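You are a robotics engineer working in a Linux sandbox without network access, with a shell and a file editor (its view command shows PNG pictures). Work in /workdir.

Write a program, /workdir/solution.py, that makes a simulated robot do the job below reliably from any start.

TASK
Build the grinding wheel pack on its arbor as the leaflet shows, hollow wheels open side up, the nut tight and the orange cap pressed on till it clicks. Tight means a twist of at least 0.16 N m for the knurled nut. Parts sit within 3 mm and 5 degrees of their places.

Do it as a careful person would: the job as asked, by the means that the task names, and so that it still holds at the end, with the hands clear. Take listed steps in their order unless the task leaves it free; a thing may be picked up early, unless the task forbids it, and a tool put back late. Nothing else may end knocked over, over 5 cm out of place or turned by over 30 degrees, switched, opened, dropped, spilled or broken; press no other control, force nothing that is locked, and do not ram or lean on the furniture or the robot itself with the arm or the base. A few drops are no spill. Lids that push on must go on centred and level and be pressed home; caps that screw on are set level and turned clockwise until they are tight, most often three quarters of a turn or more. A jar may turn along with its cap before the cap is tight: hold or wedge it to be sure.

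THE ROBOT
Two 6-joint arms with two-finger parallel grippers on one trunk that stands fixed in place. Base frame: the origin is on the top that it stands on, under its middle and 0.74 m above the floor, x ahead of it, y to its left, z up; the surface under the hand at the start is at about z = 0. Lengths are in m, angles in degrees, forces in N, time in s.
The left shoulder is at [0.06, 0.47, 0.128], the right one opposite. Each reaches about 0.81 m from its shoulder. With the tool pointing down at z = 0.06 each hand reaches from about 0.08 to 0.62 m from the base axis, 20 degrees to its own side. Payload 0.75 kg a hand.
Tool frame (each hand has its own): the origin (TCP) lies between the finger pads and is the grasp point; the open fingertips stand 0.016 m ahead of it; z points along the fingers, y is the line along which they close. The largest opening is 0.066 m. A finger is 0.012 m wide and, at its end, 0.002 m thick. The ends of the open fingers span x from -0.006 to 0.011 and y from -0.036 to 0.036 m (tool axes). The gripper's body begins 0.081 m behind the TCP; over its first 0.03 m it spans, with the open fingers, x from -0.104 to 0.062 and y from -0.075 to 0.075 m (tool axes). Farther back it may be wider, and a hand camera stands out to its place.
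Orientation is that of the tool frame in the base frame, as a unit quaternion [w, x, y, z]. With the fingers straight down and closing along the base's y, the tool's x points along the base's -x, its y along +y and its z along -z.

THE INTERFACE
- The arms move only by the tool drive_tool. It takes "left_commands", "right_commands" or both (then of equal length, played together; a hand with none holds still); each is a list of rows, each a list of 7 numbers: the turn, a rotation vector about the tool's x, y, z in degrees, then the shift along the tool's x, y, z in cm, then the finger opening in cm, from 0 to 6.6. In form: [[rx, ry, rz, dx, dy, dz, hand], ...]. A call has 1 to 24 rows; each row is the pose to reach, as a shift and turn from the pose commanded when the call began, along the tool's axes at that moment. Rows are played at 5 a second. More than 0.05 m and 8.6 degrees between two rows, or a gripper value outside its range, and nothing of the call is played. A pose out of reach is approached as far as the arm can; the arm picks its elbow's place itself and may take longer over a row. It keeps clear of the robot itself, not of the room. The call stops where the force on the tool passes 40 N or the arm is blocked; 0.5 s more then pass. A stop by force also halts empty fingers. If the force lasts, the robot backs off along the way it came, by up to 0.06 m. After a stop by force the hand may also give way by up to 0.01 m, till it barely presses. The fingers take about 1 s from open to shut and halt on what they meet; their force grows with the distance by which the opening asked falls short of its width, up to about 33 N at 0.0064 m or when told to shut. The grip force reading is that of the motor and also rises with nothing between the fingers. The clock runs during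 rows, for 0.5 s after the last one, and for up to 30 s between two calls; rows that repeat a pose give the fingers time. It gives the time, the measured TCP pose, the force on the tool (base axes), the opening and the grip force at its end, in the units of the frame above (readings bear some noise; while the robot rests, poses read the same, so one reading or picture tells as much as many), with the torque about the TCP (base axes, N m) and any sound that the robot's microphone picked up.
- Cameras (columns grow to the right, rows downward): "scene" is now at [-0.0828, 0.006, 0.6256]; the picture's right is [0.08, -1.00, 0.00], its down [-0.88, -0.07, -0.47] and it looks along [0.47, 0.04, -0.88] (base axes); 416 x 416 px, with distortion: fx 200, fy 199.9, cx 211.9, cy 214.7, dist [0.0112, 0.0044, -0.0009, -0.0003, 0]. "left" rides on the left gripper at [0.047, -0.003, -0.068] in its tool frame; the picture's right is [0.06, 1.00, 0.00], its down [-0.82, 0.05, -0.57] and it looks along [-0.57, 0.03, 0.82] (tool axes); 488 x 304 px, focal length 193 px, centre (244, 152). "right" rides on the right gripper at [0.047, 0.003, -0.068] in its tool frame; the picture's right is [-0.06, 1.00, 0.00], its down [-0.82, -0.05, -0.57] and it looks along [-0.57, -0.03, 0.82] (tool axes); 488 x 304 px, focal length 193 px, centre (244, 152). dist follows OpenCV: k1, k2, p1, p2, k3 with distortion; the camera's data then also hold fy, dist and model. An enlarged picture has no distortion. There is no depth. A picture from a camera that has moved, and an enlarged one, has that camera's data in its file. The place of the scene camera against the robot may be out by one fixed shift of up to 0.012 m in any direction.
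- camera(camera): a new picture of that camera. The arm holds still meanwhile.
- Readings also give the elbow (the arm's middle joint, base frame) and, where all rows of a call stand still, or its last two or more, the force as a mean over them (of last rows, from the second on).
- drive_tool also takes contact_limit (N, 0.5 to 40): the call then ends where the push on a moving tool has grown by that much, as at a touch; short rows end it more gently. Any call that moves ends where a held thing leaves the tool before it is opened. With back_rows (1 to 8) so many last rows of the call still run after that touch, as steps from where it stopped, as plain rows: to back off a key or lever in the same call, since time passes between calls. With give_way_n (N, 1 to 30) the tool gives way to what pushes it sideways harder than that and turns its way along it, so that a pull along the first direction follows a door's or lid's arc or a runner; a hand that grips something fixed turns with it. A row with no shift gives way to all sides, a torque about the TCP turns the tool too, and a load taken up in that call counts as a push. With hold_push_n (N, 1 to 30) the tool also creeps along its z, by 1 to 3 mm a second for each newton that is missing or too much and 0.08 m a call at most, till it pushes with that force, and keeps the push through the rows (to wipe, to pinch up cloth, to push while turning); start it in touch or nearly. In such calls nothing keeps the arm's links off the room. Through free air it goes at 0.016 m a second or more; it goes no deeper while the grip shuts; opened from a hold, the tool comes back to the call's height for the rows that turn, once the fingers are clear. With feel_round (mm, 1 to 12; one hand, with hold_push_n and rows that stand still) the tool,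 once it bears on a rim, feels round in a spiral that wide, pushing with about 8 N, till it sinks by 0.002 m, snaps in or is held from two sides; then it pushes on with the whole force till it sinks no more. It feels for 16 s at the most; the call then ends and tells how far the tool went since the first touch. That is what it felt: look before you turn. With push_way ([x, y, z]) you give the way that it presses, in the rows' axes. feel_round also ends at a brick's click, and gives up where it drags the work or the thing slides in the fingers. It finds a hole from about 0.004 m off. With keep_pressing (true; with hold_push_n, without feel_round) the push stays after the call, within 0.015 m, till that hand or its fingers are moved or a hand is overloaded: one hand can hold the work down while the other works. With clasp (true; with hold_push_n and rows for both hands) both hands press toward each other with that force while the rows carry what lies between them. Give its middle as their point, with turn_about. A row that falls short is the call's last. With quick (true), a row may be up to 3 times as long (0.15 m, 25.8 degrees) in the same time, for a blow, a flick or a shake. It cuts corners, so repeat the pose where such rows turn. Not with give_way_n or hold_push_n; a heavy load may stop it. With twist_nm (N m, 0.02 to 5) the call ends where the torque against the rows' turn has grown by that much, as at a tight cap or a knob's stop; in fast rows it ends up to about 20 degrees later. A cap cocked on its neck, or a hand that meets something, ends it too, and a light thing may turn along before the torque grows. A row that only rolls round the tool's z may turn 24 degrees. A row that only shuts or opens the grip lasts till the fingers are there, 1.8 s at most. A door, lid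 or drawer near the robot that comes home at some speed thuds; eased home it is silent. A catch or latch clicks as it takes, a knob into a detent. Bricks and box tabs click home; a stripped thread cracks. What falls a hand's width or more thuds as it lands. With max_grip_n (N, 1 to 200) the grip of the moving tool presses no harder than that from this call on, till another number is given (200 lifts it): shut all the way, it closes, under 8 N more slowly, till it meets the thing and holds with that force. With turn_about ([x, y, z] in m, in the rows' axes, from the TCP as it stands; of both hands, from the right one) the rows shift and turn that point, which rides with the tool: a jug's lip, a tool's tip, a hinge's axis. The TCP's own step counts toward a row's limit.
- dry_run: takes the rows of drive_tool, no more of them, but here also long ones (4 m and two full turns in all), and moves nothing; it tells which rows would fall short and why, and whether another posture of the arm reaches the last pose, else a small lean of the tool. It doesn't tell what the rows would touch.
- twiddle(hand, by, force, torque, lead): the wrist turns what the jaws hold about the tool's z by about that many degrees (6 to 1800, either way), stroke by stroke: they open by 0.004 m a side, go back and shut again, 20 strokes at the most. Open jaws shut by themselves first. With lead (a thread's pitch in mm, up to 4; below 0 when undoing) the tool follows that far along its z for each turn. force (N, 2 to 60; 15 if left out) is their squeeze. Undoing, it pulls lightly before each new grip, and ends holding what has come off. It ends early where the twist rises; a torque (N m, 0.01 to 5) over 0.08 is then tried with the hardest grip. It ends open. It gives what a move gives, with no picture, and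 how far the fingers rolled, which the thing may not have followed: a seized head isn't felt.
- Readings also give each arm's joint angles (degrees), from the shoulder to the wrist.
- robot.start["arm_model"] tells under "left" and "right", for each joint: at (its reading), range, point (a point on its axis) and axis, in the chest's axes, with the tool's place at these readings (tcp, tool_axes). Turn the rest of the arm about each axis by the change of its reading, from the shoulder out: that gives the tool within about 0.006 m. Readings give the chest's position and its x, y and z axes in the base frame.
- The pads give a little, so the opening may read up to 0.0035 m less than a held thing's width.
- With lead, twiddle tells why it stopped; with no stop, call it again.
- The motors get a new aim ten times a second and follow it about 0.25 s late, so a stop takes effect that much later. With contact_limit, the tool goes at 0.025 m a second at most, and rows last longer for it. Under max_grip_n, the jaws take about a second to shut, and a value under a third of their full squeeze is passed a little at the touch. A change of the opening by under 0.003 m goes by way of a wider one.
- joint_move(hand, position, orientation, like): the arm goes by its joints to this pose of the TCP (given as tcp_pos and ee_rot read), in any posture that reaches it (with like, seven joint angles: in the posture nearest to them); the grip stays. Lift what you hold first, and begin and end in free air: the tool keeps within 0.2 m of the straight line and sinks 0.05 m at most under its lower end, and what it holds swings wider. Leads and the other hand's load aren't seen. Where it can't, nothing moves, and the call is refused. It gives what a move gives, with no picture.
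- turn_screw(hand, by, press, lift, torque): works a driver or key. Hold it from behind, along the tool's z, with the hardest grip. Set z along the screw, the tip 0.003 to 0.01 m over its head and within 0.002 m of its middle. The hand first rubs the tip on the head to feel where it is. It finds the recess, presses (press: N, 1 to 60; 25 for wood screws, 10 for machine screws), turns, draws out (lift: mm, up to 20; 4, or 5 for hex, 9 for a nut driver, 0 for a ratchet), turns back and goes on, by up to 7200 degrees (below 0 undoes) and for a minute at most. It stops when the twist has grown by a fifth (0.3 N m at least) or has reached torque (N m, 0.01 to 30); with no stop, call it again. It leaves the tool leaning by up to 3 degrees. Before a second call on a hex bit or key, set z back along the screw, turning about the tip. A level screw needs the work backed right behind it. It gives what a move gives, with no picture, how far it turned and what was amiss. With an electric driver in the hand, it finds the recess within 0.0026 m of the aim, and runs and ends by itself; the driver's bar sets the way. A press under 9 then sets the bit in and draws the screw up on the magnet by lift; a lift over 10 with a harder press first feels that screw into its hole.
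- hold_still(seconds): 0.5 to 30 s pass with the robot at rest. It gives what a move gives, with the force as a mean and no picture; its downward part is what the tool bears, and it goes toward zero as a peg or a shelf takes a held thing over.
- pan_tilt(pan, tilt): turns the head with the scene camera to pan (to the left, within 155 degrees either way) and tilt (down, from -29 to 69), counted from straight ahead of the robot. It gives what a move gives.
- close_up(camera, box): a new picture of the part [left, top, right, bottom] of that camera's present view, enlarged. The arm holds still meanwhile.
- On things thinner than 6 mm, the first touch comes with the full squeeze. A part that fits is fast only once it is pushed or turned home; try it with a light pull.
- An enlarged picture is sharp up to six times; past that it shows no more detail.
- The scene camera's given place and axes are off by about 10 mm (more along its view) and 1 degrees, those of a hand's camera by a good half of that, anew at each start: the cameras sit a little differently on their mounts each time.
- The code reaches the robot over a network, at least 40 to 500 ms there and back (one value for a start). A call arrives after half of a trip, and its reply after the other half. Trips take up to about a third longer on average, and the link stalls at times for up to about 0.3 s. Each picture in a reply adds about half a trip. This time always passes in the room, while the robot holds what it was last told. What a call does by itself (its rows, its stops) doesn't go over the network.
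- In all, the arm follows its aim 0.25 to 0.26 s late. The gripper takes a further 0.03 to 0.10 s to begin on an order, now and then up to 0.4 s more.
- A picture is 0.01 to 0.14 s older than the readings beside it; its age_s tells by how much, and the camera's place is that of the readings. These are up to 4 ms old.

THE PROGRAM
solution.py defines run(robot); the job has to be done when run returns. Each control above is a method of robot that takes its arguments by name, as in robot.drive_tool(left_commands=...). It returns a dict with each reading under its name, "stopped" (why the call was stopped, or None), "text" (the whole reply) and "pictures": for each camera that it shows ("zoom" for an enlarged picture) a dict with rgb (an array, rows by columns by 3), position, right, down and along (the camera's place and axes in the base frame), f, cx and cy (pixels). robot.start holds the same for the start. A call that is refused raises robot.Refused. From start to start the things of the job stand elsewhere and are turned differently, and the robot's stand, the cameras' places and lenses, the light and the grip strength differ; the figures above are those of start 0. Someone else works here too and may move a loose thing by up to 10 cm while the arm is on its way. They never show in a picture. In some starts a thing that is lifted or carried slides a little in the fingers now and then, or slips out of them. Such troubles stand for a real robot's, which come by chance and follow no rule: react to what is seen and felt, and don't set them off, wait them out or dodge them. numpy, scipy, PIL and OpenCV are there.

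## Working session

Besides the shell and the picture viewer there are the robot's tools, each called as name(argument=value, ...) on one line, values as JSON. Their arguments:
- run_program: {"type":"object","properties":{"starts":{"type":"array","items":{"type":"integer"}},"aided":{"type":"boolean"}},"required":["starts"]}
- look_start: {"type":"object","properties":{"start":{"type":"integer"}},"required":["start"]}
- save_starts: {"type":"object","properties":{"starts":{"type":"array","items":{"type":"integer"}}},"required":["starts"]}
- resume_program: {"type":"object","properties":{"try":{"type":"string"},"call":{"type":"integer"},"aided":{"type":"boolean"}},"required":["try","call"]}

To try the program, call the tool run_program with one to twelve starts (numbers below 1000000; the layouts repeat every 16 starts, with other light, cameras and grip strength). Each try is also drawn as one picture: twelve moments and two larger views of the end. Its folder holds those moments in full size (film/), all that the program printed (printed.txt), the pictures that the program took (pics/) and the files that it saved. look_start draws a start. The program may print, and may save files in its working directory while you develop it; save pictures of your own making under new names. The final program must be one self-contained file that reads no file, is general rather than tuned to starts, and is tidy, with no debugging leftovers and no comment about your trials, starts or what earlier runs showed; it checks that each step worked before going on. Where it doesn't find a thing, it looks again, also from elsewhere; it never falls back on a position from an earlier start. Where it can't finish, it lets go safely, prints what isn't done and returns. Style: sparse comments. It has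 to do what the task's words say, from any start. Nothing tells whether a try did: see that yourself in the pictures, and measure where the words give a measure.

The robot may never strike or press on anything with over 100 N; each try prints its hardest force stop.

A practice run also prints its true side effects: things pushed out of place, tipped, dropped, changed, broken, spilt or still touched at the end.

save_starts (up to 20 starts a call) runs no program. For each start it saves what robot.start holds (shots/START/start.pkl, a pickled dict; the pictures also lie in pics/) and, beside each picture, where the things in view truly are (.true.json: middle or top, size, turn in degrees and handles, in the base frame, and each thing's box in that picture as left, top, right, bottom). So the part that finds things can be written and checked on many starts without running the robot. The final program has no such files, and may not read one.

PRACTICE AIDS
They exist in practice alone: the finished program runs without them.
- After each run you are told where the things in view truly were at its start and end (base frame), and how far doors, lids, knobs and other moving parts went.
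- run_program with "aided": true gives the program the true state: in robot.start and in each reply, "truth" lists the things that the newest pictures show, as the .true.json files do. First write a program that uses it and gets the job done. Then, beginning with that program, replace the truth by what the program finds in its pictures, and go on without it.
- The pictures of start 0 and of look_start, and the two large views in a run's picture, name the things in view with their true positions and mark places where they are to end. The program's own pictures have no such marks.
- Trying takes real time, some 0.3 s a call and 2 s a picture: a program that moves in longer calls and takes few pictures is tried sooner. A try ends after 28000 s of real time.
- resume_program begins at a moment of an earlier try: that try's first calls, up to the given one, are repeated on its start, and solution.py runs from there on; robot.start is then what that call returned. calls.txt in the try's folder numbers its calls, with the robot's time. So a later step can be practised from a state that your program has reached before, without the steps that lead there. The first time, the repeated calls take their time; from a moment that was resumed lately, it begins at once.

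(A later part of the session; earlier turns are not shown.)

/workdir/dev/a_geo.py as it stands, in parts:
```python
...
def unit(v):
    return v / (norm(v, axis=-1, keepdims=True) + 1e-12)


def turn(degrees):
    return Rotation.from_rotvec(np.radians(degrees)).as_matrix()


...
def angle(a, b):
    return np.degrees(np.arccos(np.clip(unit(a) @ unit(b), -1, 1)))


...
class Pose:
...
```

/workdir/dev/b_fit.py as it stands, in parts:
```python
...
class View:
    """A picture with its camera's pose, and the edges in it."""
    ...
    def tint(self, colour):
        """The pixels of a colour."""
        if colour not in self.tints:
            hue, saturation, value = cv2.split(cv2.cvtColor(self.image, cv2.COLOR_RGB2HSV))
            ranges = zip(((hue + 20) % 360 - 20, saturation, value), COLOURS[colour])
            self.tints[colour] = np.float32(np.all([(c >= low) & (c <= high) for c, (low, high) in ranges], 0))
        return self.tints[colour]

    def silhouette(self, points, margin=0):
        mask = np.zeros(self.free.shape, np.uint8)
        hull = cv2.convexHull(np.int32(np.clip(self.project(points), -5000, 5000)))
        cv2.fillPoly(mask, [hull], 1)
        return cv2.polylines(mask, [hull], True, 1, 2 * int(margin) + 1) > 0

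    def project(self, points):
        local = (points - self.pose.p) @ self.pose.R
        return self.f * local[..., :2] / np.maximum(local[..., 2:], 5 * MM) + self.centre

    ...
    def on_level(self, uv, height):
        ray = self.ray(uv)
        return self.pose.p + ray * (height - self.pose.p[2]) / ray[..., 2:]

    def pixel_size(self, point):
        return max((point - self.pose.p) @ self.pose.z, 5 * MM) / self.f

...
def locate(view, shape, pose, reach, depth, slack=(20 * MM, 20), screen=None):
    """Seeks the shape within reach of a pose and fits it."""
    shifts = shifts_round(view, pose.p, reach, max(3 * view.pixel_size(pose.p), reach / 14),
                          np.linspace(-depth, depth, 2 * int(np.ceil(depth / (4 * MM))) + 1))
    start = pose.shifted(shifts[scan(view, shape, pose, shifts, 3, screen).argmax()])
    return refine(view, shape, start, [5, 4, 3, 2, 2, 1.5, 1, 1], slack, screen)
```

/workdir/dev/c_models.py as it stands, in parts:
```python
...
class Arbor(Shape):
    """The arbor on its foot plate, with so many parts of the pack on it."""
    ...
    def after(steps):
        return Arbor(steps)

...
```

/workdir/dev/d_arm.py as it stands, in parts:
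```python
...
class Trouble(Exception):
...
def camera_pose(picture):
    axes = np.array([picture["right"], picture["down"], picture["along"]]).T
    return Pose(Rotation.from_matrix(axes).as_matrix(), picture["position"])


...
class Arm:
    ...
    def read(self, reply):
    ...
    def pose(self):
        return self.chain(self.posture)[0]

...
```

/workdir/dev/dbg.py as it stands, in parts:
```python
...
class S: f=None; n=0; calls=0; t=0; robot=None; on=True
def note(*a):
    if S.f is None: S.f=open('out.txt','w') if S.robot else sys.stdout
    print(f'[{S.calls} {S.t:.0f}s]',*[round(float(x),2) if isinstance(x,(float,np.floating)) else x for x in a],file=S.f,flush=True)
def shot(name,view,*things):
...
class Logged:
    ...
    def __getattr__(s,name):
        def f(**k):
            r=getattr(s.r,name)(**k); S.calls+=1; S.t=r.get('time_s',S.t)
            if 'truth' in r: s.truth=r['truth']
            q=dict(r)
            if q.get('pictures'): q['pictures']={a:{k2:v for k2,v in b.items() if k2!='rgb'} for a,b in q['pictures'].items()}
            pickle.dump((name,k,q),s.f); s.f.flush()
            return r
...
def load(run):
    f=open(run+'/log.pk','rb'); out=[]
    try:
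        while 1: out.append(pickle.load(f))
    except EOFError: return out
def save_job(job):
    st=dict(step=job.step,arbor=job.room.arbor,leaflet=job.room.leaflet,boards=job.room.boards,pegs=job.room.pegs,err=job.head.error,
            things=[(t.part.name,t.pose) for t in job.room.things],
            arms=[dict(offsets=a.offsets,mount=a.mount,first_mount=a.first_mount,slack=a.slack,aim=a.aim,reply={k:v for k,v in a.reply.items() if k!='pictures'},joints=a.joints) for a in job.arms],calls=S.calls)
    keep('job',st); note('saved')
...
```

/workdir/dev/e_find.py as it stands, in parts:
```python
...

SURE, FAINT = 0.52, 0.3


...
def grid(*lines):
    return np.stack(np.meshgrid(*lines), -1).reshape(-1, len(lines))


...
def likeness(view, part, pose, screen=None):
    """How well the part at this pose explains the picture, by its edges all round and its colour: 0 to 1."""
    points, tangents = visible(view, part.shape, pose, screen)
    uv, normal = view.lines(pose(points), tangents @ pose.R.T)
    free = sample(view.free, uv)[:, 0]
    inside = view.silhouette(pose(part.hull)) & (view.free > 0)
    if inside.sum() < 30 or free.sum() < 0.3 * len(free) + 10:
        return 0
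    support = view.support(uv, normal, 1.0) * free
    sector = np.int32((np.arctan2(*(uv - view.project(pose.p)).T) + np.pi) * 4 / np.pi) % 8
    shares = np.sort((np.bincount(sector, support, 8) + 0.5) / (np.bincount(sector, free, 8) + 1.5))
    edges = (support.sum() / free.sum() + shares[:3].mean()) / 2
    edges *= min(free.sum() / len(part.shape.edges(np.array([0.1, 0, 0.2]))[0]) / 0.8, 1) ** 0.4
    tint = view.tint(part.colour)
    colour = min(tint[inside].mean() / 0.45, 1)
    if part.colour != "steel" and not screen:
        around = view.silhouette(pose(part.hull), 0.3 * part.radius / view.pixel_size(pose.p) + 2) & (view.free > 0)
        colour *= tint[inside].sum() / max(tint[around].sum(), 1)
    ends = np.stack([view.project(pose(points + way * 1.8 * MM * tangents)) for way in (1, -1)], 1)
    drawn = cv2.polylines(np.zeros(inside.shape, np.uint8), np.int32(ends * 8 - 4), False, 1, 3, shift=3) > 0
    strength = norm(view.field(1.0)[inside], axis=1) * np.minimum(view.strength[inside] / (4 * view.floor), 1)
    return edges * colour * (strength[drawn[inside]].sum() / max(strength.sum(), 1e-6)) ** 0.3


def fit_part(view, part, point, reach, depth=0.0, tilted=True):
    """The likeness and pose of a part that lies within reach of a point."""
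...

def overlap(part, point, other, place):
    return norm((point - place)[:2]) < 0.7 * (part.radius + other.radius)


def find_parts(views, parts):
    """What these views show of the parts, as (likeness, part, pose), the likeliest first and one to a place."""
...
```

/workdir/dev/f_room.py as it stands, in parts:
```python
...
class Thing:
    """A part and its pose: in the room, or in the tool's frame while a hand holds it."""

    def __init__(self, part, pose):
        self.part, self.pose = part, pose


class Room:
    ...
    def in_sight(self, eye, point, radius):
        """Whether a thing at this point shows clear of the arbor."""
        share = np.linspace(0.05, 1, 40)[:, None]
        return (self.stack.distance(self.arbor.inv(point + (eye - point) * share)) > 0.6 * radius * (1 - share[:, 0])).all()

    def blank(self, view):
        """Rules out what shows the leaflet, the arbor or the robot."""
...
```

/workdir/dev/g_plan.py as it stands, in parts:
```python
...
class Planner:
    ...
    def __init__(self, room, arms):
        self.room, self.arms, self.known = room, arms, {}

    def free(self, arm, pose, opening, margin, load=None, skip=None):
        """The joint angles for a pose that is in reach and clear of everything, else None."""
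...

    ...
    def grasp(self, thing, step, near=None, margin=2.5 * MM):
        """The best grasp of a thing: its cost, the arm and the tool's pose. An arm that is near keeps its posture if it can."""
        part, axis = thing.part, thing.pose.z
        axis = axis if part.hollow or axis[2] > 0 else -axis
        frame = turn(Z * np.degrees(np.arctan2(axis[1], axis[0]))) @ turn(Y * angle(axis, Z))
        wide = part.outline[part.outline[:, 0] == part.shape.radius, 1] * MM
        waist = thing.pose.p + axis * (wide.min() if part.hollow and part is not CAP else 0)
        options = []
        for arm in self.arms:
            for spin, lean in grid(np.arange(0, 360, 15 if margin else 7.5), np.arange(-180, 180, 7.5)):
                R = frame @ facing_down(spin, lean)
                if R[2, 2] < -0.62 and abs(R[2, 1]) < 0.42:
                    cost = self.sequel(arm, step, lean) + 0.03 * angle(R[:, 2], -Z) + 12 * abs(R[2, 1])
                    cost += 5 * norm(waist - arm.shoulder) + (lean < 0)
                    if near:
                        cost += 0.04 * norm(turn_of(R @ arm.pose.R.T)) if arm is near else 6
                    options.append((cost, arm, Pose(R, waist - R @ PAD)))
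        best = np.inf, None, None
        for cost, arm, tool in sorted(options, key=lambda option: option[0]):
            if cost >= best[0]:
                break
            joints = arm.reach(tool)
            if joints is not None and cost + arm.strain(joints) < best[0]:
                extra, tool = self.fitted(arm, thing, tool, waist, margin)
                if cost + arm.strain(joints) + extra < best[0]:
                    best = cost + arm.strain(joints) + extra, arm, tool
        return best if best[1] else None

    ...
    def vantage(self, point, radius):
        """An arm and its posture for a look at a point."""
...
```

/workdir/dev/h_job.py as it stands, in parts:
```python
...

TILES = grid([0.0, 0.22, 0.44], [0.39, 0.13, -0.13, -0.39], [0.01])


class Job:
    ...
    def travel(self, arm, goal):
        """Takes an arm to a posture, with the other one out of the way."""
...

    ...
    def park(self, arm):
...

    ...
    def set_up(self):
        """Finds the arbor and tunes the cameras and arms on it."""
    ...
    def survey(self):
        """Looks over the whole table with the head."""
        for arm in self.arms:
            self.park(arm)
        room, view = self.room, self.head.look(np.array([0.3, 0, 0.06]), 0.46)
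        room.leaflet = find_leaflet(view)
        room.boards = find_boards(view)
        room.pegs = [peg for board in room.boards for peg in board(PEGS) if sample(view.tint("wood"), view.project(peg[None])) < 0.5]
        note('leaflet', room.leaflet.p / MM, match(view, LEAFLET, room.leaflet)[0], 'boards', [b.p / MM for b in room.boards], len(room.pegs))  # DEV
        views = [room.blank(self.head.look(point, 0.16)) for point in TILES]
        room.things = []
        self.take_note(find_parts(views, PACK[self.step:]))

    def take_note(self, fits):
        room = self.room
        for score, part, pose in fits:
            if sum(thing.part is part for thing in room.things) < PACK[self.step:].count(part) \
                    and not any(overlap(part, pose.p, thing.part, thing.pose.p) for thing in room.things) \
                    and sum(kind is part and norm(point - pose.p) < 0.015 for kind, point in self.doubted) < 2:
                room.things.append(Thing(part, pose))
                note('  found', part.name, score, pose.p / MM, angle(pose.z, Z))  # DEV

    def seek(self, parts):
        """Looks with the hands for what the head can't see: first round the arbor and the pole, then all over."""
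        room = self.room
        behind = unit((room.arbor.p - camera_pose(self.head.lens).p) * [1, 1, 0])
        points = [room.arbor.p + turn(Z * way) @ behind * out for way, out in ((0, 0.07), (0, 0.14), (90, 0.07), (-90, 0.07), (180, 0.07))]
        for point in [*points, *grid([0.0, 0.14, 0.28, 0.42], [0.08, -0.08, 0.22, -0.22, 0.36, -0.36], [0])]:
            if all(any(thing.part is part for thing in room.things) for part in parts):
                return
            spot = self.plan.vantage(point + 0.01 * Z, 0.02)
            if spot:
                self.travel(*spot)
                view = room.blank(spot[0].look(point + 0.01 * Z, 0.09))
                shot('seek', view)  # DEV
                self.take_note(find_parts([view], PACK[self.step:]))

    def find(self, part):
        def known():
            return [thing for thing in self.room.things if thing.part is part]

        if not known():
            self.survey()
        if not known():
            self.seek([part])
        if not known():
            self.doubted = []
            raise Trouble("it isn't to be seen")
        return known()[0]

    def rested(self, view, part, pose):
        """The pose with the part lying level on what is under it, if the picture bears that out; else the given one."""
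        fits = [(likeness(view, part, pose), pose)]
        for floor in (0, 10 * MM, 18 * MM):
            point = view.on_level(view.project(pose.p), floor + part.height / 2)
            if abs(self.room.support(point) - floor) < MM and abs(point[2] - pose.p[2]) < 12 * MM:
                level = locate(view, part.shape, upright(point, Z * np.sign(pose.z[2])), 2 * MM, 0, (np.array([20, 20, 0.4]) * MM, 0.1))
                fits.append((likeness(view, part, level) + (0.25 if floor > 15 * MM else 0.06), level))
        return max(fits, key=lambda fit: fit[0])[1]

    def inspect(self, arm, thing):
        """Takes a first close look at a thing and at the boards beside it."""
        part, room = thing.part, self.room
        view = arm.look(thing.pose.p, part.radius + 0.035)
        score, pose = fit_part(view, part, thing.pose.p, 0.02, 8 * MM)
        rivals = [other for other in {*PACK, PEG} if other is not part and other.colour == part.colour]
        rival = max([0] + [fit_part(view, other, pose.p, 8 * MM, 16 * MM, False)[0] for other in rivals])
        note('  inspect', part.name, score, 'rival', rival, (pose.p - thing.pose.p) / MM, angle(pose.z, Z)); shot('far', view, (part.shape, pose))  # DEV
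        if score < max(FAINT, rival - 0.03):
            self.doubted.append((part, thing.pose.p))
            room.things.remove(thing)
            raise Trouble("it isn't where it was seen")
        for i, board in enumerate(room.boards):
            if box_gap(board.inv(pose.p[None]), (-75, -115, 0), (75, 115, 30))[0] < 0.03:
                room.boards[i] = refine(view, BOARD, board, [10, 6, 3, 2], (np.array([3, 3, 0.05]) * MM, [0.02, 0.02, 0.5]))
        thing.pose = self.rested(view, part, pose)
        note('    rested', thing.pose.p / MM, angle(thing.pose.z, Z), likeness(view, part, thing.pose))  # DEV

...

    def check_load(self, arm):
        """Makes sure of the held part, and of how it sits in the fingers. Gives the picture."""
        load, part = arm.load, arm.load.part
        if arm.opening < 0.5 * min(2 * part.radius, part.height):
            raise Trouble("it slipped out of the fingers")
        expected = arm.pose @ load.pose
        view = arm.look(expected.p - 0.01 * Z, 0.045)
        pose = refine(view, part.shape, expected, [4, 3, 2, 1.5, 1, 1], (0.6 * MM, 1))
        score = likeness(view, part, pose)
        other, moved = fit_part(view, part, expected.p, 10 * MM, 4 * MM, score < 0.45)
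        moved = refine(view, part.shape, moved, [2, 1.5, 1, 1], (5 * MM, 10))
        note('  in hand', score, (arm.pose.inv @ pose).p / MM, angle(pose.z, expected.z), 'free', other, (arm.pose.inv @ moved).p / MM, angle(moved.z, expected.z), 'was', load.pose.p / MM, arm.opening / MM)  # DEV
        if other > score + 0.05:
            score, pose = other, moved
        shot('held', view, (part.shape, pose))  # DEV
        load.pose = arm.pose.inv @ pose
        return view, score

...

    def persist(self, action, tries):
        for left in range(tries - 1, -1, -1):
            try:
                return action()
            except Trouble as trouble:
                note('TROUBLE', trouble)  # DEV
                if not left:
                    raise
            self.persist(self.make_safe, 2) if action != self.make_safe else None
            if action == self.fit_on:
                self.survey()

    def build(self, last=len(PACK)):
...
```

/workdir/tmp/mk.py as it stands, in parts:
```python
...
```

```bash
cd /workdir && grep -n -e found -e inspect -e TROUBLE -e STEP runs/024_start5/out.txt | cut -c1-140 | head -70; ls runs/024_start5 runs/024_start5/pics | head -30; cat tmp/ds.py
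```

```text
19:[40 52s]   found dish wheel 0.71 [145.6 274.5  11.8] 2.11
20:[40 52s]   found cup wheel 0.7 [ 189.4 -357.8   11.9] 0.62
21:[40 52s]   found clamp collar 0.66 [236.6 171.6  14.8] 0.8
22:[40 52s]   found long spacer 0.64 [389.3 268.8  14.1] 1.52
23:[40 52s]   found short spacer 0.64 [315.3 257.2  13.3] 0.87
24:[40 52s]   found flat wheel 0.64 [239.7  90.8  16.4] 0.82
25:[40 52s]   found short spacer 0.61 [ 373.4 -224.7   15. ] 1.24
26:[40 52s]   found orange cap 0.58 [394.4 -40.3  16. ] 2.15
27:[40 52s]   found back flange 0.57 [ 293.9 -141.6   14.8] 0.7
28:[40 52s]   found pointed wheel 0.57 [317.4 175.4  15.6] 0.67
29:[40 52s]   found knurled nut 0.52 [295.9 -54.   13.2] 1.28
30:[40 52s] STEP 0 back flange
32:[42 70s]   inspect back flange 0.52 rival 0.1 [-5.5  0.1  5.7] 1.76
53:[64 98s] STEP 1 flat wheel
55:[67 111s]   inspect flat wheel 0.52 rival 0 [-3.7 -0.2  5. ] 0.49
75:[88 139s] STEP 2 short spacer
76:[90 150s]   inspect short spacer 0.47 rival 0.55 [-7.1 -3.6  3.8] 11.3
77:[90 150s] TROUBLE it isn't where it was seen
79:[106 156s]   found dish wheel 0.72 [145.6 274.5  11.8] 2.07
80:[106 156s]   found clamp collar 0.65 [236.6 171.7  14.8] 0.98
81:[106 156s]   found long spacer 0.64 [389.3 268.8  14.1] 1.48
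82:[106 156s]   found short spacer 0.64 [315.2 257.1  13.6] 0.83
83:[106 156s]   found short spacer 0.62 [ 373.4 -224.5   15.1] 1.36
84:[106 156s]   found orange cap 0.59 [395.2 -40.4  14.8] 2.08
85:[106 156s]   found cup wheel 0.58 [ 188.9 -357.2   12.4] 4.64
86:[106 156s]   found pointed wheel 0.57 [317.3 175.4  15.8] 0.53
87:[106 156s]   found knurled nut 0.49 [296.  -53.8  13. ] 0.99
88:[108 175s]   inspect short spacer 0.5 rival 0.55 [-7.9 -3.3  4.7] 1.3
89:[108 175s] TROUBLE it isn't where it was seen
91:[124 180s]   found dish wheel 0.72 [145.6 274.5  11.8] 2.06
92:[124 180s]   found cup wheel 0.71 [ 189.4 -357.7   12.1] 0.6
93:[124 180s]   found clamp collar 0.66 [236.5 171.6  15. ] 1.05
94:[124 180s]   found long spacer 0.64 [389.3 268.8  14.1] 1.52
95:[124 180s]   found short spacer 0.62 [ 373.4 -224.6   15.1] 1.32
96:[124 180s]   found orange cap 0.59 [394.  -40.4  16.4] 0.75
97:[124 180s]   found pointed wheel 0.57 [317.4 175.4  15.7] 0.57
98:[124 180s]   found knurled nut 0.49 [295.8 -53.7  12.9] 0.62
99:[126 200s]   inspect short spacer 0.53 rival 0.45 [-7.9  0.2  6.7] 1.08
102:[128 202s]   inspect short spacer 0.56 rival 0.47 [ 2.   0.7 -3.4] 17.24
124:[151 232s] STEP 3 pointed wheel
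126:[154 242s]   inspect pointed wheel 0.49 rival 0.12 [-6.2 -1.4  5. ] 0.64
147:[176 273s] STEP 4 long spacer
149:[178 278s]   inspect long spacer 0.63 rival 0.11 [ 1.   2.  -9.1] 0.53
170:[200 309s] STEP 5 dish wheel
172:[203 317s]   inspect dish wheel 0.64 rival 0 [ 2.   5.3 -8. ] 0.12
192:[225 348s] STEP 6 short spacer
194:[239 353s]   found cup wheel 0.7 [ 189.4 -357.8   11.9] 0.66
195:[239 353s]   found clamp collar 0.67 [236.5 171.7  15. ] 0.94
196:[239 353s]   found orange cap 0.59 [395.2 -40.4  14.8] 2.13
197:[239 353s]   found knurled nut 0.5 [296.1 -53.8  13.1] 1.12
198:[251 398s]   found short spacer 0.34 [236.2  38.8  21.5] 71.17
200:[255 412s]   inspect short spacer 0.23 rival 0.04 [12.4 12.4  0.7] 70.53
201:[255 412s] TROUBLE it isn't where it was seen
203:[272 420s]   found clamp collar 0.66 [236.5 171.7  14.9] 0.96
204:[272 420s]   found orange cap 0.6 [398.5 -40.5  10.5] 1.6
205:[272 420s]   found cup wheel 0.58 [ 188.8 -357.1   12.5] 4.99
206:[272 420s]   found knurled nut 0.5 [295.8 -53.8  13.4] 1.09
208:[285 420s]   found cup wheel 0.71 [ 189.4 -357.7   12.1] 0.62
209:[285 420s]   found clamp collar 0.65 [236.5 171.6  15. ] 0.86
210:[285 420s]   found orange cap 0.59 [395.2 -40.4  14.8] 2.11
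211:[285 420s]   found knurled nut 0.5 [295.8 -53.8  13.5] 1.23
212:[295 466s]   found short spacer 0.34 [307.6 -20.6  21.6] 63.43
213:[298 478s]   inspect short spacer 0.18 rival 0.05 [-23.2  -8.3   0.2] 67.46
214:[298 478s] TROUBLE it isn't where it was seen
216:[316 491s]   found clamp collar 0.67 [236.5 171.7  14.9] 1.04
217:[316 491s]   found orange cap 0.59 [395.2 -40.3  14.9] 2.19
218:[316 491s]   found cup wheel 0.58 [ 188.9 -357.2   12.4] 4.52
219:[316 491s]   found knurled nut 0.52 [296.3 -54.   12.6] 1.06
221:[329 491s]   found cup wheel 0.71 [ 189.4 -357.8   12.1] 0.6
222:[329 491s]   found clamp collar 0.65 [236.5 171.7  14.9] 0.94
runs/024_start5:
calls.txt
dbg
film
film.png
keep
log.pk
out.txt
pics
printed.txt
solution.py

runs/024_start5/pics:
000_left.json
000_left.png
000_right.json
000_right.png
000_scene.json
000_scene.png
002_zoom.json
002_zoom.png
005_zoom.json
005_zoom.png
006_zoom.json
006_zoom.png
007_zoom.json
007_zoom.png
009_zoom.json
009_zoom.png
012_zoom.json
import sys,glob,pickle; sys.path.insert(0,'/workdir/dev'); sys.path.insert(0,'/workdir/tmp')
from d_arm import *
from mk import mont
from tools import draw
np.set_printoptions(precision=1,suppress=True,linewidth=200)
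def mkview(d):
    v=View(d,Pose(d['R'],d['p'])); v.free=np.float32(d['free']); return v
def get(run,name): return pickle.load(open(glob.glob(f'{run}/keep/*_{name}.pkl')[0],'rb'))
NAMES={'flat grinding wheel':1,'pointed grinding wheel':3,'dish grinding wheel':5,'cup grinding wheel':7,'thread cap':10,'back flange':0,'short spacer':2,'long spacer':4,'clamp collar':8,'knurled nut':9}
import json
def rawpic(f):
    j=json.load(open(f+'.json')); j['rgb']=cv2.imread(f+'.png')[...,::-1].copy(); return j
def head_error(run):
    t=get(run,'tiles')[0]
    for f in sorted(glob.glob(run+'/pics/*zoom.png')):
        im=cv2.imread(f)[...,::-1]
        if im.shape==t['rgb'].shape and (im==t['rgb']).all(): return Pose(t['R'],t['p'])@camera_pose(rawpic(f[:-4])).inv
def scene_view(run):
    j=rawpic(sorted(glob.glob(run+'/pics/*_scene.png'))[1][:-4]); return View(j,head_error(run)@camera_pose(j))
def leaflet_truth(s):
    for f in glob.glob(f'shots/{s}/pics/*.true.json'):
        T=json.load(open(f)); T=T['things'] if isinstance(T,dict) else T
        for t in T:
            if 'leaflet' in t['name']: return t
```

```bash
cd /workdir && cat runs/02[14]_*/out.txt | grep -e "inspect" | awk '{print $4,$5,$6,$8}' | sort | awk '{k=$1" "$2; s[k]=s[k]" "$3"/"$4} END{for(k in s) print k":"s[k]}'; echo; cat runs/02[14]_*/out.txt | grep -e "track" | awk '{print $4"/"$5}' | sort | head -30 | tr '\n' ' '; echo;  cat runs/02[14]_*/out.txt | grep -e "on arbor" | awk '{print $5}' | sort | head -40 | tr '\n' ' '
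```

```text
knurled nut: 0.29/0.15 0.3/0.16 0.36/0.18 0.48/0.17 0.51/0.27 0.52/0.26 0.53/0.29 0.54/0.32 0.55/0.32 0.58/0.3 0.61/0.29 0.64/0.28
short spacer: 0.14/0.03 0.18/0.05 0.23/0.04 0.24/0.05 0.28/0.06 0.43/0.41 0.44/0.43 0.45/0.42 0.46/0.55 0.47/0.53 0.47/0.55 0.48/0.4 0.48/0.44 0.49/0.35 0.49/0.37 0.49/0.37 0.49/0.39 0.49/0.5 0.5/0.37 0.5/0.4 0.5/0.55 0.51/0.38 0.51/0.38 0.51/0.39 0.52/0.37 0.52/0.43 0.53/0.36 0.53/0.45 0.53/0.45 0.53/0.49 0.54/0.46 0.54/0.46 0.55/0.34 0.55/0.4 0.55/0.42 0.56/0.43 0.56/0.47 0.57/0.35 0.57/0.41 0.57/0.41 0.57/0.42 0.57/0.45 0.59/0.4 0.59/0.42 0.59/0.42 0.59/0.42 0.6/0.4 0.6/0.41 0.61/0.34 0.63/0.42 0.63/0.44 0.63/0.53
pointed wheel: 0.44/0.13 0.49/0.12 0.53/0.13 0.56/0.11 0.61/0.11 0.64/0.14 0.65/0.12 0.69/0.12 0.71/0.12 0.71/0.13
orange cap: 0.49/0 0.53/0 0.55/0 0.55/0 0.64/0 0.68/0 0.73/0 0.73/0 0.74/0 0.75/0 0.76/0 0.82/0
dish wheel: 0.59/0 0.6/0 0.63/0 0.63/0 0.64/0 0.64/0 0.65/0 0.68/0 0.69/0 0.71/0 0.75/0
back flange: 0.23/0.07 0.24/0.07 0.33/0.12 0.41/0.12 0.48/0.11 0.51/0.13 0.52/0.1 0.52/0.18 0.55/0.18 0.56/0.13 0.57/0.13 0.63/0.18
156, in: inspect/
 : /
flat wheel: 0.52/0 0.53/0 0.56/0 0.56/0 0.61/0 0.62/0 0.68/0 0.69/0 0.72/0 0.72/0
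long spacer: 0.57/0.04 0.6/0.1 0.6/0.11 0.61/0.07 0.61/0.09 0.62/0.04 0.62/0.08 0.62/0.12 0.63/0.11 0.66/0.09 0.69/0.09 0.71/0.06
cup wheel: 0.64/0 0.71/0 0.71/0 0.73/0 0.75/0 0.77/0 0.77/0 0.78/0
clamp collar: 0.34/0.19 0.35/0.17 0.42/0.19 0.44/0.24 0.49/0.32 0.5/0.25 0.56/0.28 0.57/0.24 0.57/0.25 0.57/0.27 0.58/0.22 0.59/0.37 0.61/0.29 0.61/0.32 0.63/0.23 0.63/0.33 0.65/0.28

0.0/0.05 0.12/0.21 0.3/0.53 0.31/0.42 0.32/0.46 0.32/0.49 0.36/0.52 0.36/0.53 0.36/0.56 0.37/0.55 0.38/0.48 0.38/0.49 0.39/0.52 0.4/0.55 0.41/0.52 0.41/0.52 0.41/0.52 0.41/0.55 0.41/0.57 0.42/0.52 0.43/0.55 0.43/0.6 0.44/0.51 0.44/0.54 0.44/0.57 0.45/0.55 0.45/0.58 0.45/0.58 0.45/0.61 0.45/0.65 
0.12 0.13 0.13 0.14 0.15 0.15 0.17 0.23 0.24 0.29 0.29 0.3 0.3 0.31 0.31 0.32 0.32 0.33 0.33 0.33 0.34 0.35 0.35 0.36 0.36 0.36 0.37 0.37 0.38 0.38 0.38 0.39 0.39 0.39 0.39 0.39 0.39 0.39 0.39 0.39 
```

```bash
cd /workdir && nproc && free -g | head -2 && head -12 runs/024_start5/calls.txt && cp -r dev dev_024 && cat > tmp/replay.py <<'E'
"""replays a run against its log with the code in a given folder and keeps the views"""
import sys,os,pickle,cv2,numpy as np
run=os.path.abspath(sys.argv[1]); sys.path.insert(0,sys.argv[2])
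import dbg; from h_job import *
log=dbg.load(run)
class R:
    Refused=RuntimeError
    def __init__(s): s.start=log[0][2]; s.i=0
    def __getattr__(s,name):
        def f(**k):
            s.i+=1; n,kk,r=log[s.i]; assert n==name,(s.i,n,name)
            if r.get('pictures'):
                for c,p in r['pictures'].items(): p['rgb']=cv2.imread(f'{run}/pics/{s.i:03d}_{c}.png')[...,::-1].copy()
            dbg.S.calls=s.i
            return r
        return f
out=[]; robot=R(); job=Job(robot); dbg.S.f=open('/dev/null','w')
def pack(v): return dict(rgb=v.rgb,f=v.f,cx=v.centre[0],cy=v.centre[1],R=v.pose.R,p=v.pose.p,free=v.free>0)
last={}
look=Arm.look
def mylook(s,point,radius):
    v=look(s,point,radius); fr=sys._getframe(1); kind=fr.f_code.co_name; L=fr.f_locals; room=job.room
    d=dict(kind=kind,call=robot.i,view=v,step=job.step,arbor=room.arbor,boards=list(room.boards),pegs=list(room.pegs),leaflet=room.leaflet,opening=s.opening)
    if 'thing' in L: d.update(part=L['thing'].part.name,pose=L['thing'].pose)
    if kind=='check_load': d.update(part=L['part'].name,pose=L['expected'])
    out.append(d); return v
Arm.look=mylook
try: job.set_up(); job.seek(PACK); job.build(); print('done')
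except Exception as e: print('ended',repr(e),robot.i,len(log))
for d in out: d['view']=pack(d['view'])
pickle.dump(out,open(run+'/views.pkl','wb'))
E
for r in runs/024_*; do (OMP_NUM_THREADS=1 python3 tmp/replay.py $r /workdir/dev_024 > tmp/rp_$(basename $r).txt 2>&1 &) ; done; sleep 240; tail -n 2 tmp/rp_*
```

```text
2
               total        used        free      shared  buff/cache   available
Mem:               3           0           3           0           0           3
1 2.8 s drive_tool
2 3.0 s close_up
3 5.0 s drive_tool
4 5.1 s close_up
5 5.5 s close_up
6 6.0 s close_up
7 9.9 s drive_tool
8 10.1 s close_up
9 14.0 s drive_tool
10 14.1 s close_up
11 18.9 s drive_tool
12 19.7 s drive_tool
==> tmp/rp_024_start13.txt <==
[ WARN:0@2.472] global loadsave.cpp:275 findDecoder imread_('/workdir/runs/024_start13/pics/004_zoom.png'): can't open/read file: check file path/integrity
ended TypeError("'NoneType' object is not subscriptable") 4 536

==> tmp/rp_024_start14.txt <==
[ WARN:0@3.674] global loadsave.cpp:275 findDecoder imread_('/workdir/runs/024_start14/pics/008_zoom.png'): can't open/read file: check file path/integrity
ended TypeError("'NoneType' object is not subscriptable") 8 453

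==> tmp/rp_024_start4.txt <==
[ WARN:0@2.531] global loadsave.cpp:275 findDecoder imread_('/workdir/runs/024_start4/pics/004_zoom.png'): can't open/read file: check file path/integrity
ended TypeError("'NoneType' object is not subscriptable") 4 396

==> tmp/rp_024_start5.txt <==
[ WARN:0@2.470] global loadsave.cpp:275 findDecoder imread_('/workdir/runs/024_start5/pics/004_zoom.png'): can't open/read file: check file path/integrity
ended TypeError("'NoneType' object is not subscriptable") 4 577

==> tmp/rp_024_start8.txt <==
[ WARN:0@2.521] global loadsave.cpp:275 findDecoder imread_('/workdir/runs/024_start8/pics/004_zoom.png'): can't open/read file: check file path/integrity
ended TypeError("'NoneType' object is not subscriptable") 4 447

==> tmp/rp_024_start9.txt <==
[ WARN:0@2.445] global loadsave.cpp:275 findDecoder imread_('/workdir/runs/024_start9/pics/004_zoom.png'): can't open/read file: check file path/integrity
ended TypeError("'NoneType' object is not subscriptable") 4 383
```

```bash
cd /workdir && rm -f tmp/rp_* runs/024_*/views.pkl; grep -n -e "found back" -e "inspect back" -e "inspect clamp" -e "inspect knu" -e "found knu" -e "found clamp" runs/024_start13/out.txt | cut -c1-120| head -20; ls runs/024_start13/dbg | head -20 | tr '\n' ' '; python3 tmp/mk.py tmp/m.png 3 0.5 $(ls runs/024_start13/dbg/*far.jpg | head -3) $(ls runs/024_start13/dbg/*far.jpg | tail -6) 
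```

```text
17:[36 50s]   found back flange 0.67 [ 206.5 -167.1   15.4] 0.33
19:[36 50s]   found clamp collar 0.64 [199.3 166.9  14.7] 0.17
27:[36 50s]   found knurled nut 0.44 [301.9 -45.9  13.1] 1.97
30:[39 72s]   inspect back flange 0.23 rival 0.07 [-4.   0.4  5. ] 1.85
33:[56 81s]   found back flange 0.67 [ 206.5 -167.1   15.5] 0.28
35:[56 81s]   found clamp collar 0.65 [199.2 166.9  14.7] 0.28
43:[56 81s]   found knurled nut 0.44 [302.2 -46.1  12.6] 2.16
45:[59 100s]   inspect back flange 0.24 rival 0.07 [-3.7  0.6  4.8] 1.86
49:[75 108s]   found clamp collar 0.65 [199.3 166.9  14.5] 0.41
57:[75 108s]   found knurled nut 0.43 [301.9 -45.9  13. ] 1.93
60:[88 108s]   found clamp collar 0.65 [199.3 166.9  14.7] 0.33
67:[88 108s]   found knurled nut 0.45 [302.  -45.9  13.2] 2.24
71:[175 364s]   found back flange 0.68 [ 206.4 -167.1   15.6] 0.26
73:[175 364s]   found clamp collar 0.66 [199.4 167.   14.4] 0.24
81:[175 364s]   found knurled nut 0.44 [302.2 -46.   12.7] 2.19
83:[177 381s]   inspect back flange 0.48 rival 0.11 [-4.   0.4  4.3] 2.15
261:[378 714s]   inspect clamp collar 0.57 rival 0.27 [-6.3  0.4  5.2] 3.09
264:[380 716s]   inspect clamp collar 0.57 rival 0.25 [ 0.8 -0.4 -2.8] 2.76
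267:[382 719s]   inspect clamp collar 0.63 rival 0.23 [-0.1 -1.1 -2.8] 2.29
288:[406 758s]   inspect knurled nut 0.48 rival 0.17 [-3.9 -0.   6.9] 1.82
0008_arbor.jpg 0010_arbor.jpg 0013_arbor.jpg 0016_arbor.jpg 0018_arbor.jpg 0021_arbor.jpg 0039_far.jpg 0059_far.jpg 0090_seek.jpg 0092_seek.jpg 0095_seek.jpg 0098_seek.jpg 0100_seek.jpg 0103_seek.jpg 0105_seek.jpg 0107_seek.jpg 0109_seek.jpg 0112_seek.jpg 0114_seek.jpg 0116_seek.jpg 
```

View /workdir/tmp/m.png

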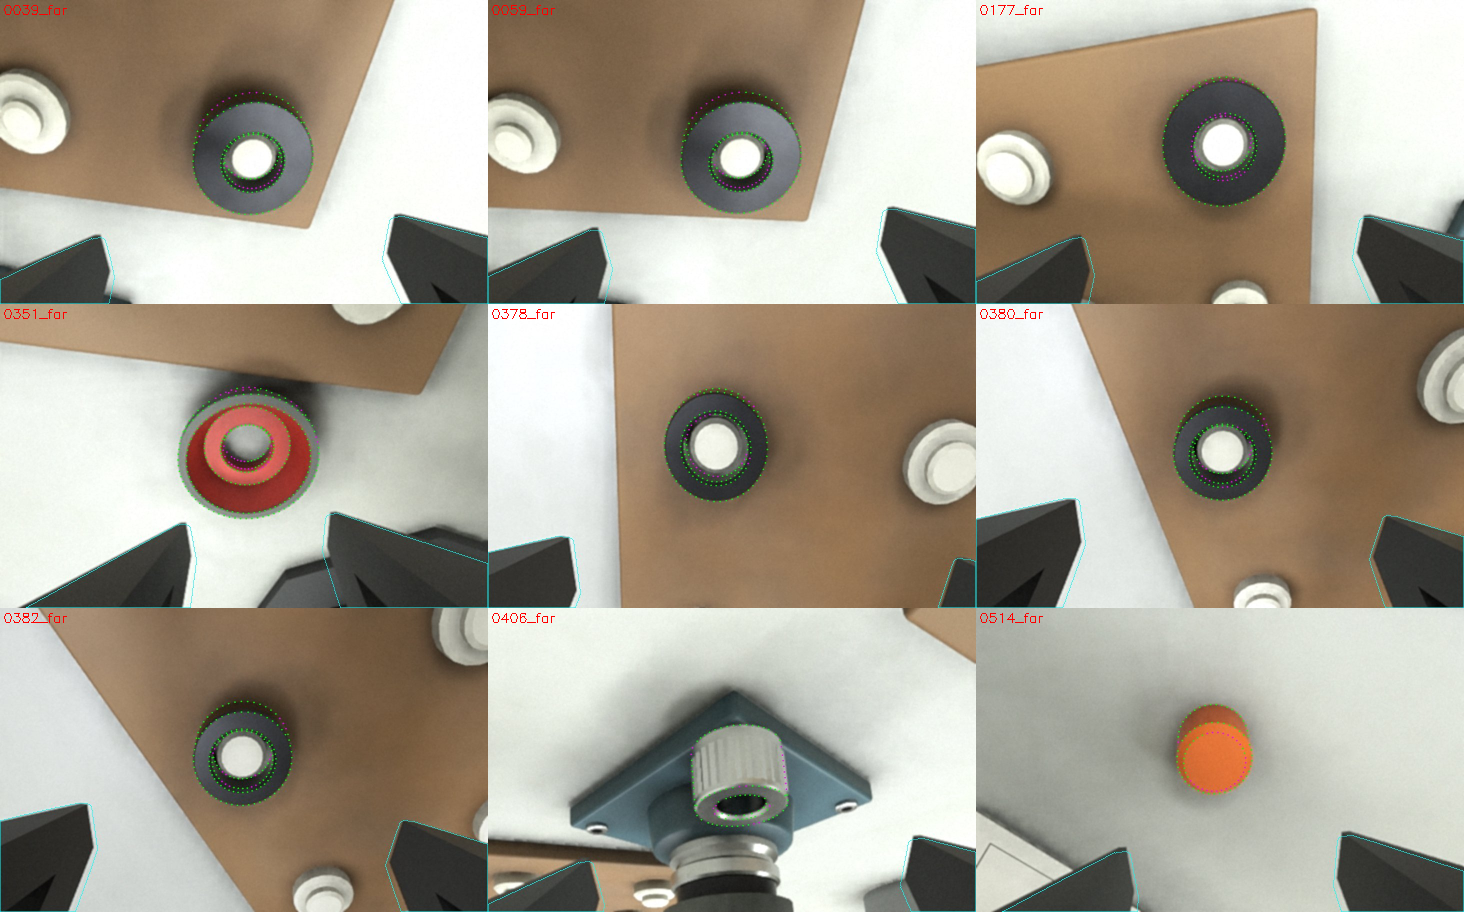

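```bash
cd /workdir && grep -h -c "slipped" runs/02[1-4]_*/out.txt | tr '\n' ' '; grep -h TROUBLE runs/02[1-4]_*/out.txt | cut -d' ' -f3- | sort | uniq -c; python3 - <<'E'
import re
p='/workdir/dev/e_find.py'; s=open(p).read()
s=s.replace("SURE, FAINT = 0.52, 0.3\n","SURE, FAIR, FAINT = 0.52, 0.4, 0.3\nPLAIN = ('black', 'steel')\n".replace("'",'"'))
s=s.replace('''    colour = min(tint[inside].mean() / 0.45, 1)
    if part.colour != "steel" and not screen:
        around = view.silhouette(pose(part.hull), 0.3 * part.radius / view.pixel_size(pose.p) + 2) & (view.free > 0)
        colour *= tint[inside].sum() / max(tint[around].sum(), 1)
''','''    colour, pixels = min(tint[inside].mean() / 0.45, 1), part.radius / view.pixel_size(pose.p)
    if part.colour != "steel" and not screen:
        around = view.silhouette(pose(part.hull), 0.3 * pixels + 2) & (view.free > 0)
        colour *= tint[inside].sum() / max(tint[around].sum(), 1)
    if part.colour in PLAIN and pixels > 30:
        colour = 0.6 + 0.4 * colour  # from close by, metal mirrors the lamps and what lies round it
''')
s=s.replace('''def overlap(part''','''def rivalry(view, part, pose):
    """The likeness of the likeliest other thing that could be taken for the part at this pose."""
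    tilted = abs(pose.z[2]) < 0.97
    scores = [fit_part(view, other, pose.p, 8 * MM, 6 * MM, tilted)[0] for other in set(PACK)
              if other is not part and (other.colour == part.colour or {other.colour, part.colour} == {*PLAIN})]
    if part.colour in PLAIN:
        scores.append(fit_part(view, PEG, view.on_level(view.project(pose.p), 15 * MM), 8 * MM, 0, False)[0])
    return max(scores, default=0)


def overlap(part''')
open(p,'w').write(s)

p='/workdir/dev/f_room.py'; s=open(p).read()
s=s.replace('''    def __init__(self, part, pose):
        self.part, self.pose = part, pose
''','''    def __init__(self, part, pose, trust=1.0):
        self.part, self.pose, self.trust = part, pose, trust
''')
open(p,'w').write(s)

p='/workdir/dev/g_plan.py'; s=open(p).read()
s=s.replace("self.room, self.arms, self.known = room, arms, {}","self.room, self.arms, self.known, self.failed = room, arms, {}, []")
s=s.replace('''                    if near:
''','''                    cost += sum(8 * max(np.trace(R @ failed.T) - 2.3, 0) for failed in self.failed)
                    if near:
''')
open(p,'w').write(s)

p='/workdir/dev/h_job.py'; s=open(p).read()
a=s.index("        views = [room.blank(self.head.look(point, 0.16))"); b=s.index("    def rested(")
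s=s[:a]+'''        views = [room.blank(self.head.look(point, 0.16)) for point in TILES]
        room.things = [thing for thing in room.things if not room.in_sight(view.pose.p, thing.pose.p, thing.part.radius)]
        self.take_note(find_parts(views, PACK[self.step:]))

    def take_note(self, fits):
        """Keeps the likeliest places of the parts still wanted. A place counts for less each time it has misled."""
        things, kept = list(self.room.things), []
        for score, part, pose in fits:
            doubts = sum(kind is part and norm(point - pose.p) < 0.02 for kind, point in self.doubted)
            things.append(Thing(part, pose, score * 0.8 ** doubts))
        for thing in sorted(things, key=lambda thing: -thing.trust):
            if sum(other.part is thing.part for other in kept) < PACK[self.step:].count(thing.part) \\
                    and not any(overlap(thing.part, thing.pose.p, other.part, other.pose.p) for other in kept):
                kept.append(thing)
                if thing not in self.room.things: note('  found', thing.part.name, thing.trust, thing.pose.p / MM, angle(thing.pose.z, Z))  # DEV
        self.room.things = kept

    def seek(self, parts, beyond=()):
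        """Looks with the hands for what the head doesn't show well: where it may be, round the arbor, and beyond."""
        room = self.room
        behind = unit((room.arbor.p - camera_pose(self.head.lens).p) * [1, 1, 0])
        points = [thing.pose.p * [1, 1, 0] for thing in room.things if thing.part in parts and thing.trust < FAIR]
        points += [room.arbor.p + turn(Z * way) @ behind * out for way, out in ((0, 0.07), (0, 0.14), (90, 0.07), (-90, 0.07), (180, 0.07))]
        for point in [*points, *beyond]:
            found = [thing.part for thing in room.things if thing.trust >= FAIR]
            if all(found.count(part) >= parts.count(part) for part in parts):
                return
            spot = self.plan.vantage(point + 0.01 * Z, 0.02)
            if spot:
                self.travel(*spot)
                view = room.blank(spot[0].look(point + 0.01 * Z, 0.09))
                shot('seek', view)  # DEV
                self.take_note(find_parts([view], PACK[self.step:]))

    def find(self, part):
        def likeliest():
            return max((thing for thing in self.room.things if thing.part is part), key=lambda thing: thing.trust, default=None)

        if not likeliest():
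            self.survey()
        self.seek([part], SPOTS)
        if not likeliest():
            raise Trouble("it isn't to be seen")
        return likeliest()

'''+s[b:]
a=s.index("        score, pose = fit_part(view, part, thing.pose.p, 0.02, 8 * MM)"); b=s.index("        for i, board in enumerate(room.boards):")
s=s[:a]+'''        score, pose = fit_part(view, part, thing.pose.p, 0.02, 8 * MM)
        alike = locate(view, part.shape, thing.pose, 0.02, 8 * MM, (16 * MM, 6))
        note('  inspect', part.name, score, angle(pose.z, Z), 'alike', likeness(view, part, alike), angle(alike.z, Z))  # DEV
        if likeness(view, part, alike) > score - 0.05:
            score, pose = likeness(view, part, alike), alike
        note('    rival', rivalry(view, part, pose), (pose.p - thing.pose.p) / MM); shot('far', view, (part.shape, pose))  # DEV
        if score < max(FAINT, rivalry(view, part, pose) - 0.04):
            self.doubted.append((part, thing.pose.p))
            room.things.remove(thing)
            raise Trouble("it isn't where it was seen")
'''+s[b:]
s=s.replace('''TILES = grid([0.0, 0.22, 0.44], [0.39, 0.13, -0.13, -0.39], [0.01])
''','''TILES = grid([0.0, 0.22, 0.44], [0.39, 0.13, -0.13, -0.39], [0.01])
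SPOTS = grid([0.0, 0.14, 0.28, 0.42], [0.08, -0.08, 0.22, -0.22, 0.36, -0.36], [0])
''')
a=s.index("    def persist(self")
s=s[:a]+'''    def persist(self, action, tries, recover=()):
        """Repeats an action that runs into trouble, after setting things right."""
        for attempt in range(tries):
            try:
                for remedy in recover if attempt else ():
                    remedy()
                return action()
            except Trouble as trouble:
                note('TROUBLE', trouble)  # DEV
                if attempt == tries - 1:
                    raise

    def note_failure(self):
        """Has the next grasp come from another side."""
        self.plan.failed += [arm.pose.R for arm in self.arms if not arm.parked]

    def build(self):
        self.persist(self.set_up, 3, [self.make_safe])
        self.persist(lambda: self.seek(PACK), 2, [self.make_safe])
        while self.step < len(PACK):
            part = PACK[self.step]
            note('STEP', self.step, part.name)  # DEV
            self.persist(self.fit_on, 12, [self.note_failure, self.make_safe, self.survey])
            self.persist(self.click_cap if part is CAP else self.seat, 3, [self.make_safe])
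            if part is NUT:
                self.persist(self.screw_down, 3, [self.make_safe])
            self.step += 1
            self.room.stack, self.plan.failed, self.doubted = Arbor.after(self.step), [], []
        for arm in self.arms:
            self.persist(lambda: self.park(arm), 3, [self.make_safe])
'''
open(p,'w').write(s)
E
cat > tmp/full.py <<'E'
import sys; sys.path.insert(0,'/workdir/dev')
from h_job import *
from dbg import Logged, save_job, keep_views
import traceback
def run(robot):
    job=Job(Logged(robot)); keep_views(job)
    try:
        job.build(); print('done')
    except Exception as e:
        note(traceback.format_exc()); print('FAILED',job.step,repr(e))
    save_job(job)
E
cat >> dev/dbg.py <<'E'
def keep_views(job):
    import d_arm
    f=open('views.pk','wb')
    def wrap(cls):
        look=getattr(cls,'look0',None) or cls.look; cls.look0=look
        def mylook(s,point,radius):
            v=look(s,point,radius); fr=sys._getframe(1); fr=fr.f_back if fr.f_code.co_name.startswith('<') else fr; kind=fr.f_code.co_name; L=fr.f_locals; room=job.room
            d=dict(kind=kind,call=S.calls,step=job.step,arbor=room.arbor,boards=list(room.boards),pegs=list(room.pegs),leaflet=room.leaflet,
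                   view=dict(png=cv2.imencode('.png',v.rgb)[1],f=v.f,cx=v.centre[0],cy=v.centre[1],R=v.pose.R,p=v.pose.p,free=np.packbits(v.free>0)))
            if 'thing' in L: d.update(part=L['thing'].part.name,pose=L['thing'].pose)
            if kind=='check_load': d.update(part=L['part'].name,pose=L['expected'])
            pickle.dump(d,f); f.flush(); return v
        cls.look=mylook
    wrap(d_arm.Arm); wrap(d_arm.Head)
def views(run,kind=None):
    from b_fit import View,Pose
    f=open(run+'/views.pk','rb')
    while 1:
        try: d=pickle.load(f)
        except EOFError: return
        if kind and d['kind'] not in kind: continue
        w=d['view']; w['rgb']=cv2.imdecode(w['png'],1); v=View(w,Pose(w['R'],w['p'])); v.free=np.float32(np.unpackbits(w['free'])[:v.free.size].reshape(v.free.shape)); d['view']=v
        yield d
E
cp tmp/full.py solution.py; df -h /workdir | tail -1; du -sh runs; (OMP_NUM_THREADS=1 python3 tmp/t2.py 0 > tmp/o0.txt 2>&1 &); OMP_NUM_THREADS=1 python3 tmp/t2.py 1; sleep 5; cat tmp/o0.txt
```

```text
0 0 0 0 0 0 0 0 0 0 0 0       2 TROUBLE it has gone from its place
      2 TROUBLE it isn't seen to sit in its place
      2 TROUBLE it isn't to be seen
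     12 TROUBLE it isn't where it was seen
      8 TROUBLE the fingers can't get at it
/dev/vda        252G  2.6G   79G   4% /
994M	runs
011_start13 9  back 0.65 flat 0.65 shor 0.63 poin 0.60 long 0.44 dish 0.61 shor 0.57 cup  0.69 clam 0.62 knur 0.45 oran 0.59(tilt 17/0)   | false 0
012_start1 7  back 0.62 flat 0.60 shor 0.62 poin 0.57 long 0.69 dish 0.57 shor 0.60 cup  0.70 clam 0.67 knur 0.54(tilt 12/0) oran 0.63   | false 0
012_start14 7  back 0.63 flat 0.69 shor 0.63 poin 0.55 long 0.56 dish 0.66 shor 0.57 cup  0.72 clam 0.57 knur 0.52 oran 0.62   | false 0
012_start5 6  back 0.61 flat 0.66 shor 0.64 poin 0.57 long 0.65 dish 0.72 shor 0.61 cup  0.71 clam 0.64 knur 0.54 oran 0.61   | false 0
012_start8 6  back 0.53 flat 0.64 shor 0.61 poin 0.54 long 0.66 dish 0.54 shor 0.57 cup  0.70 clam 0.55 knur 0.55 oran 0.71   | false 0
```

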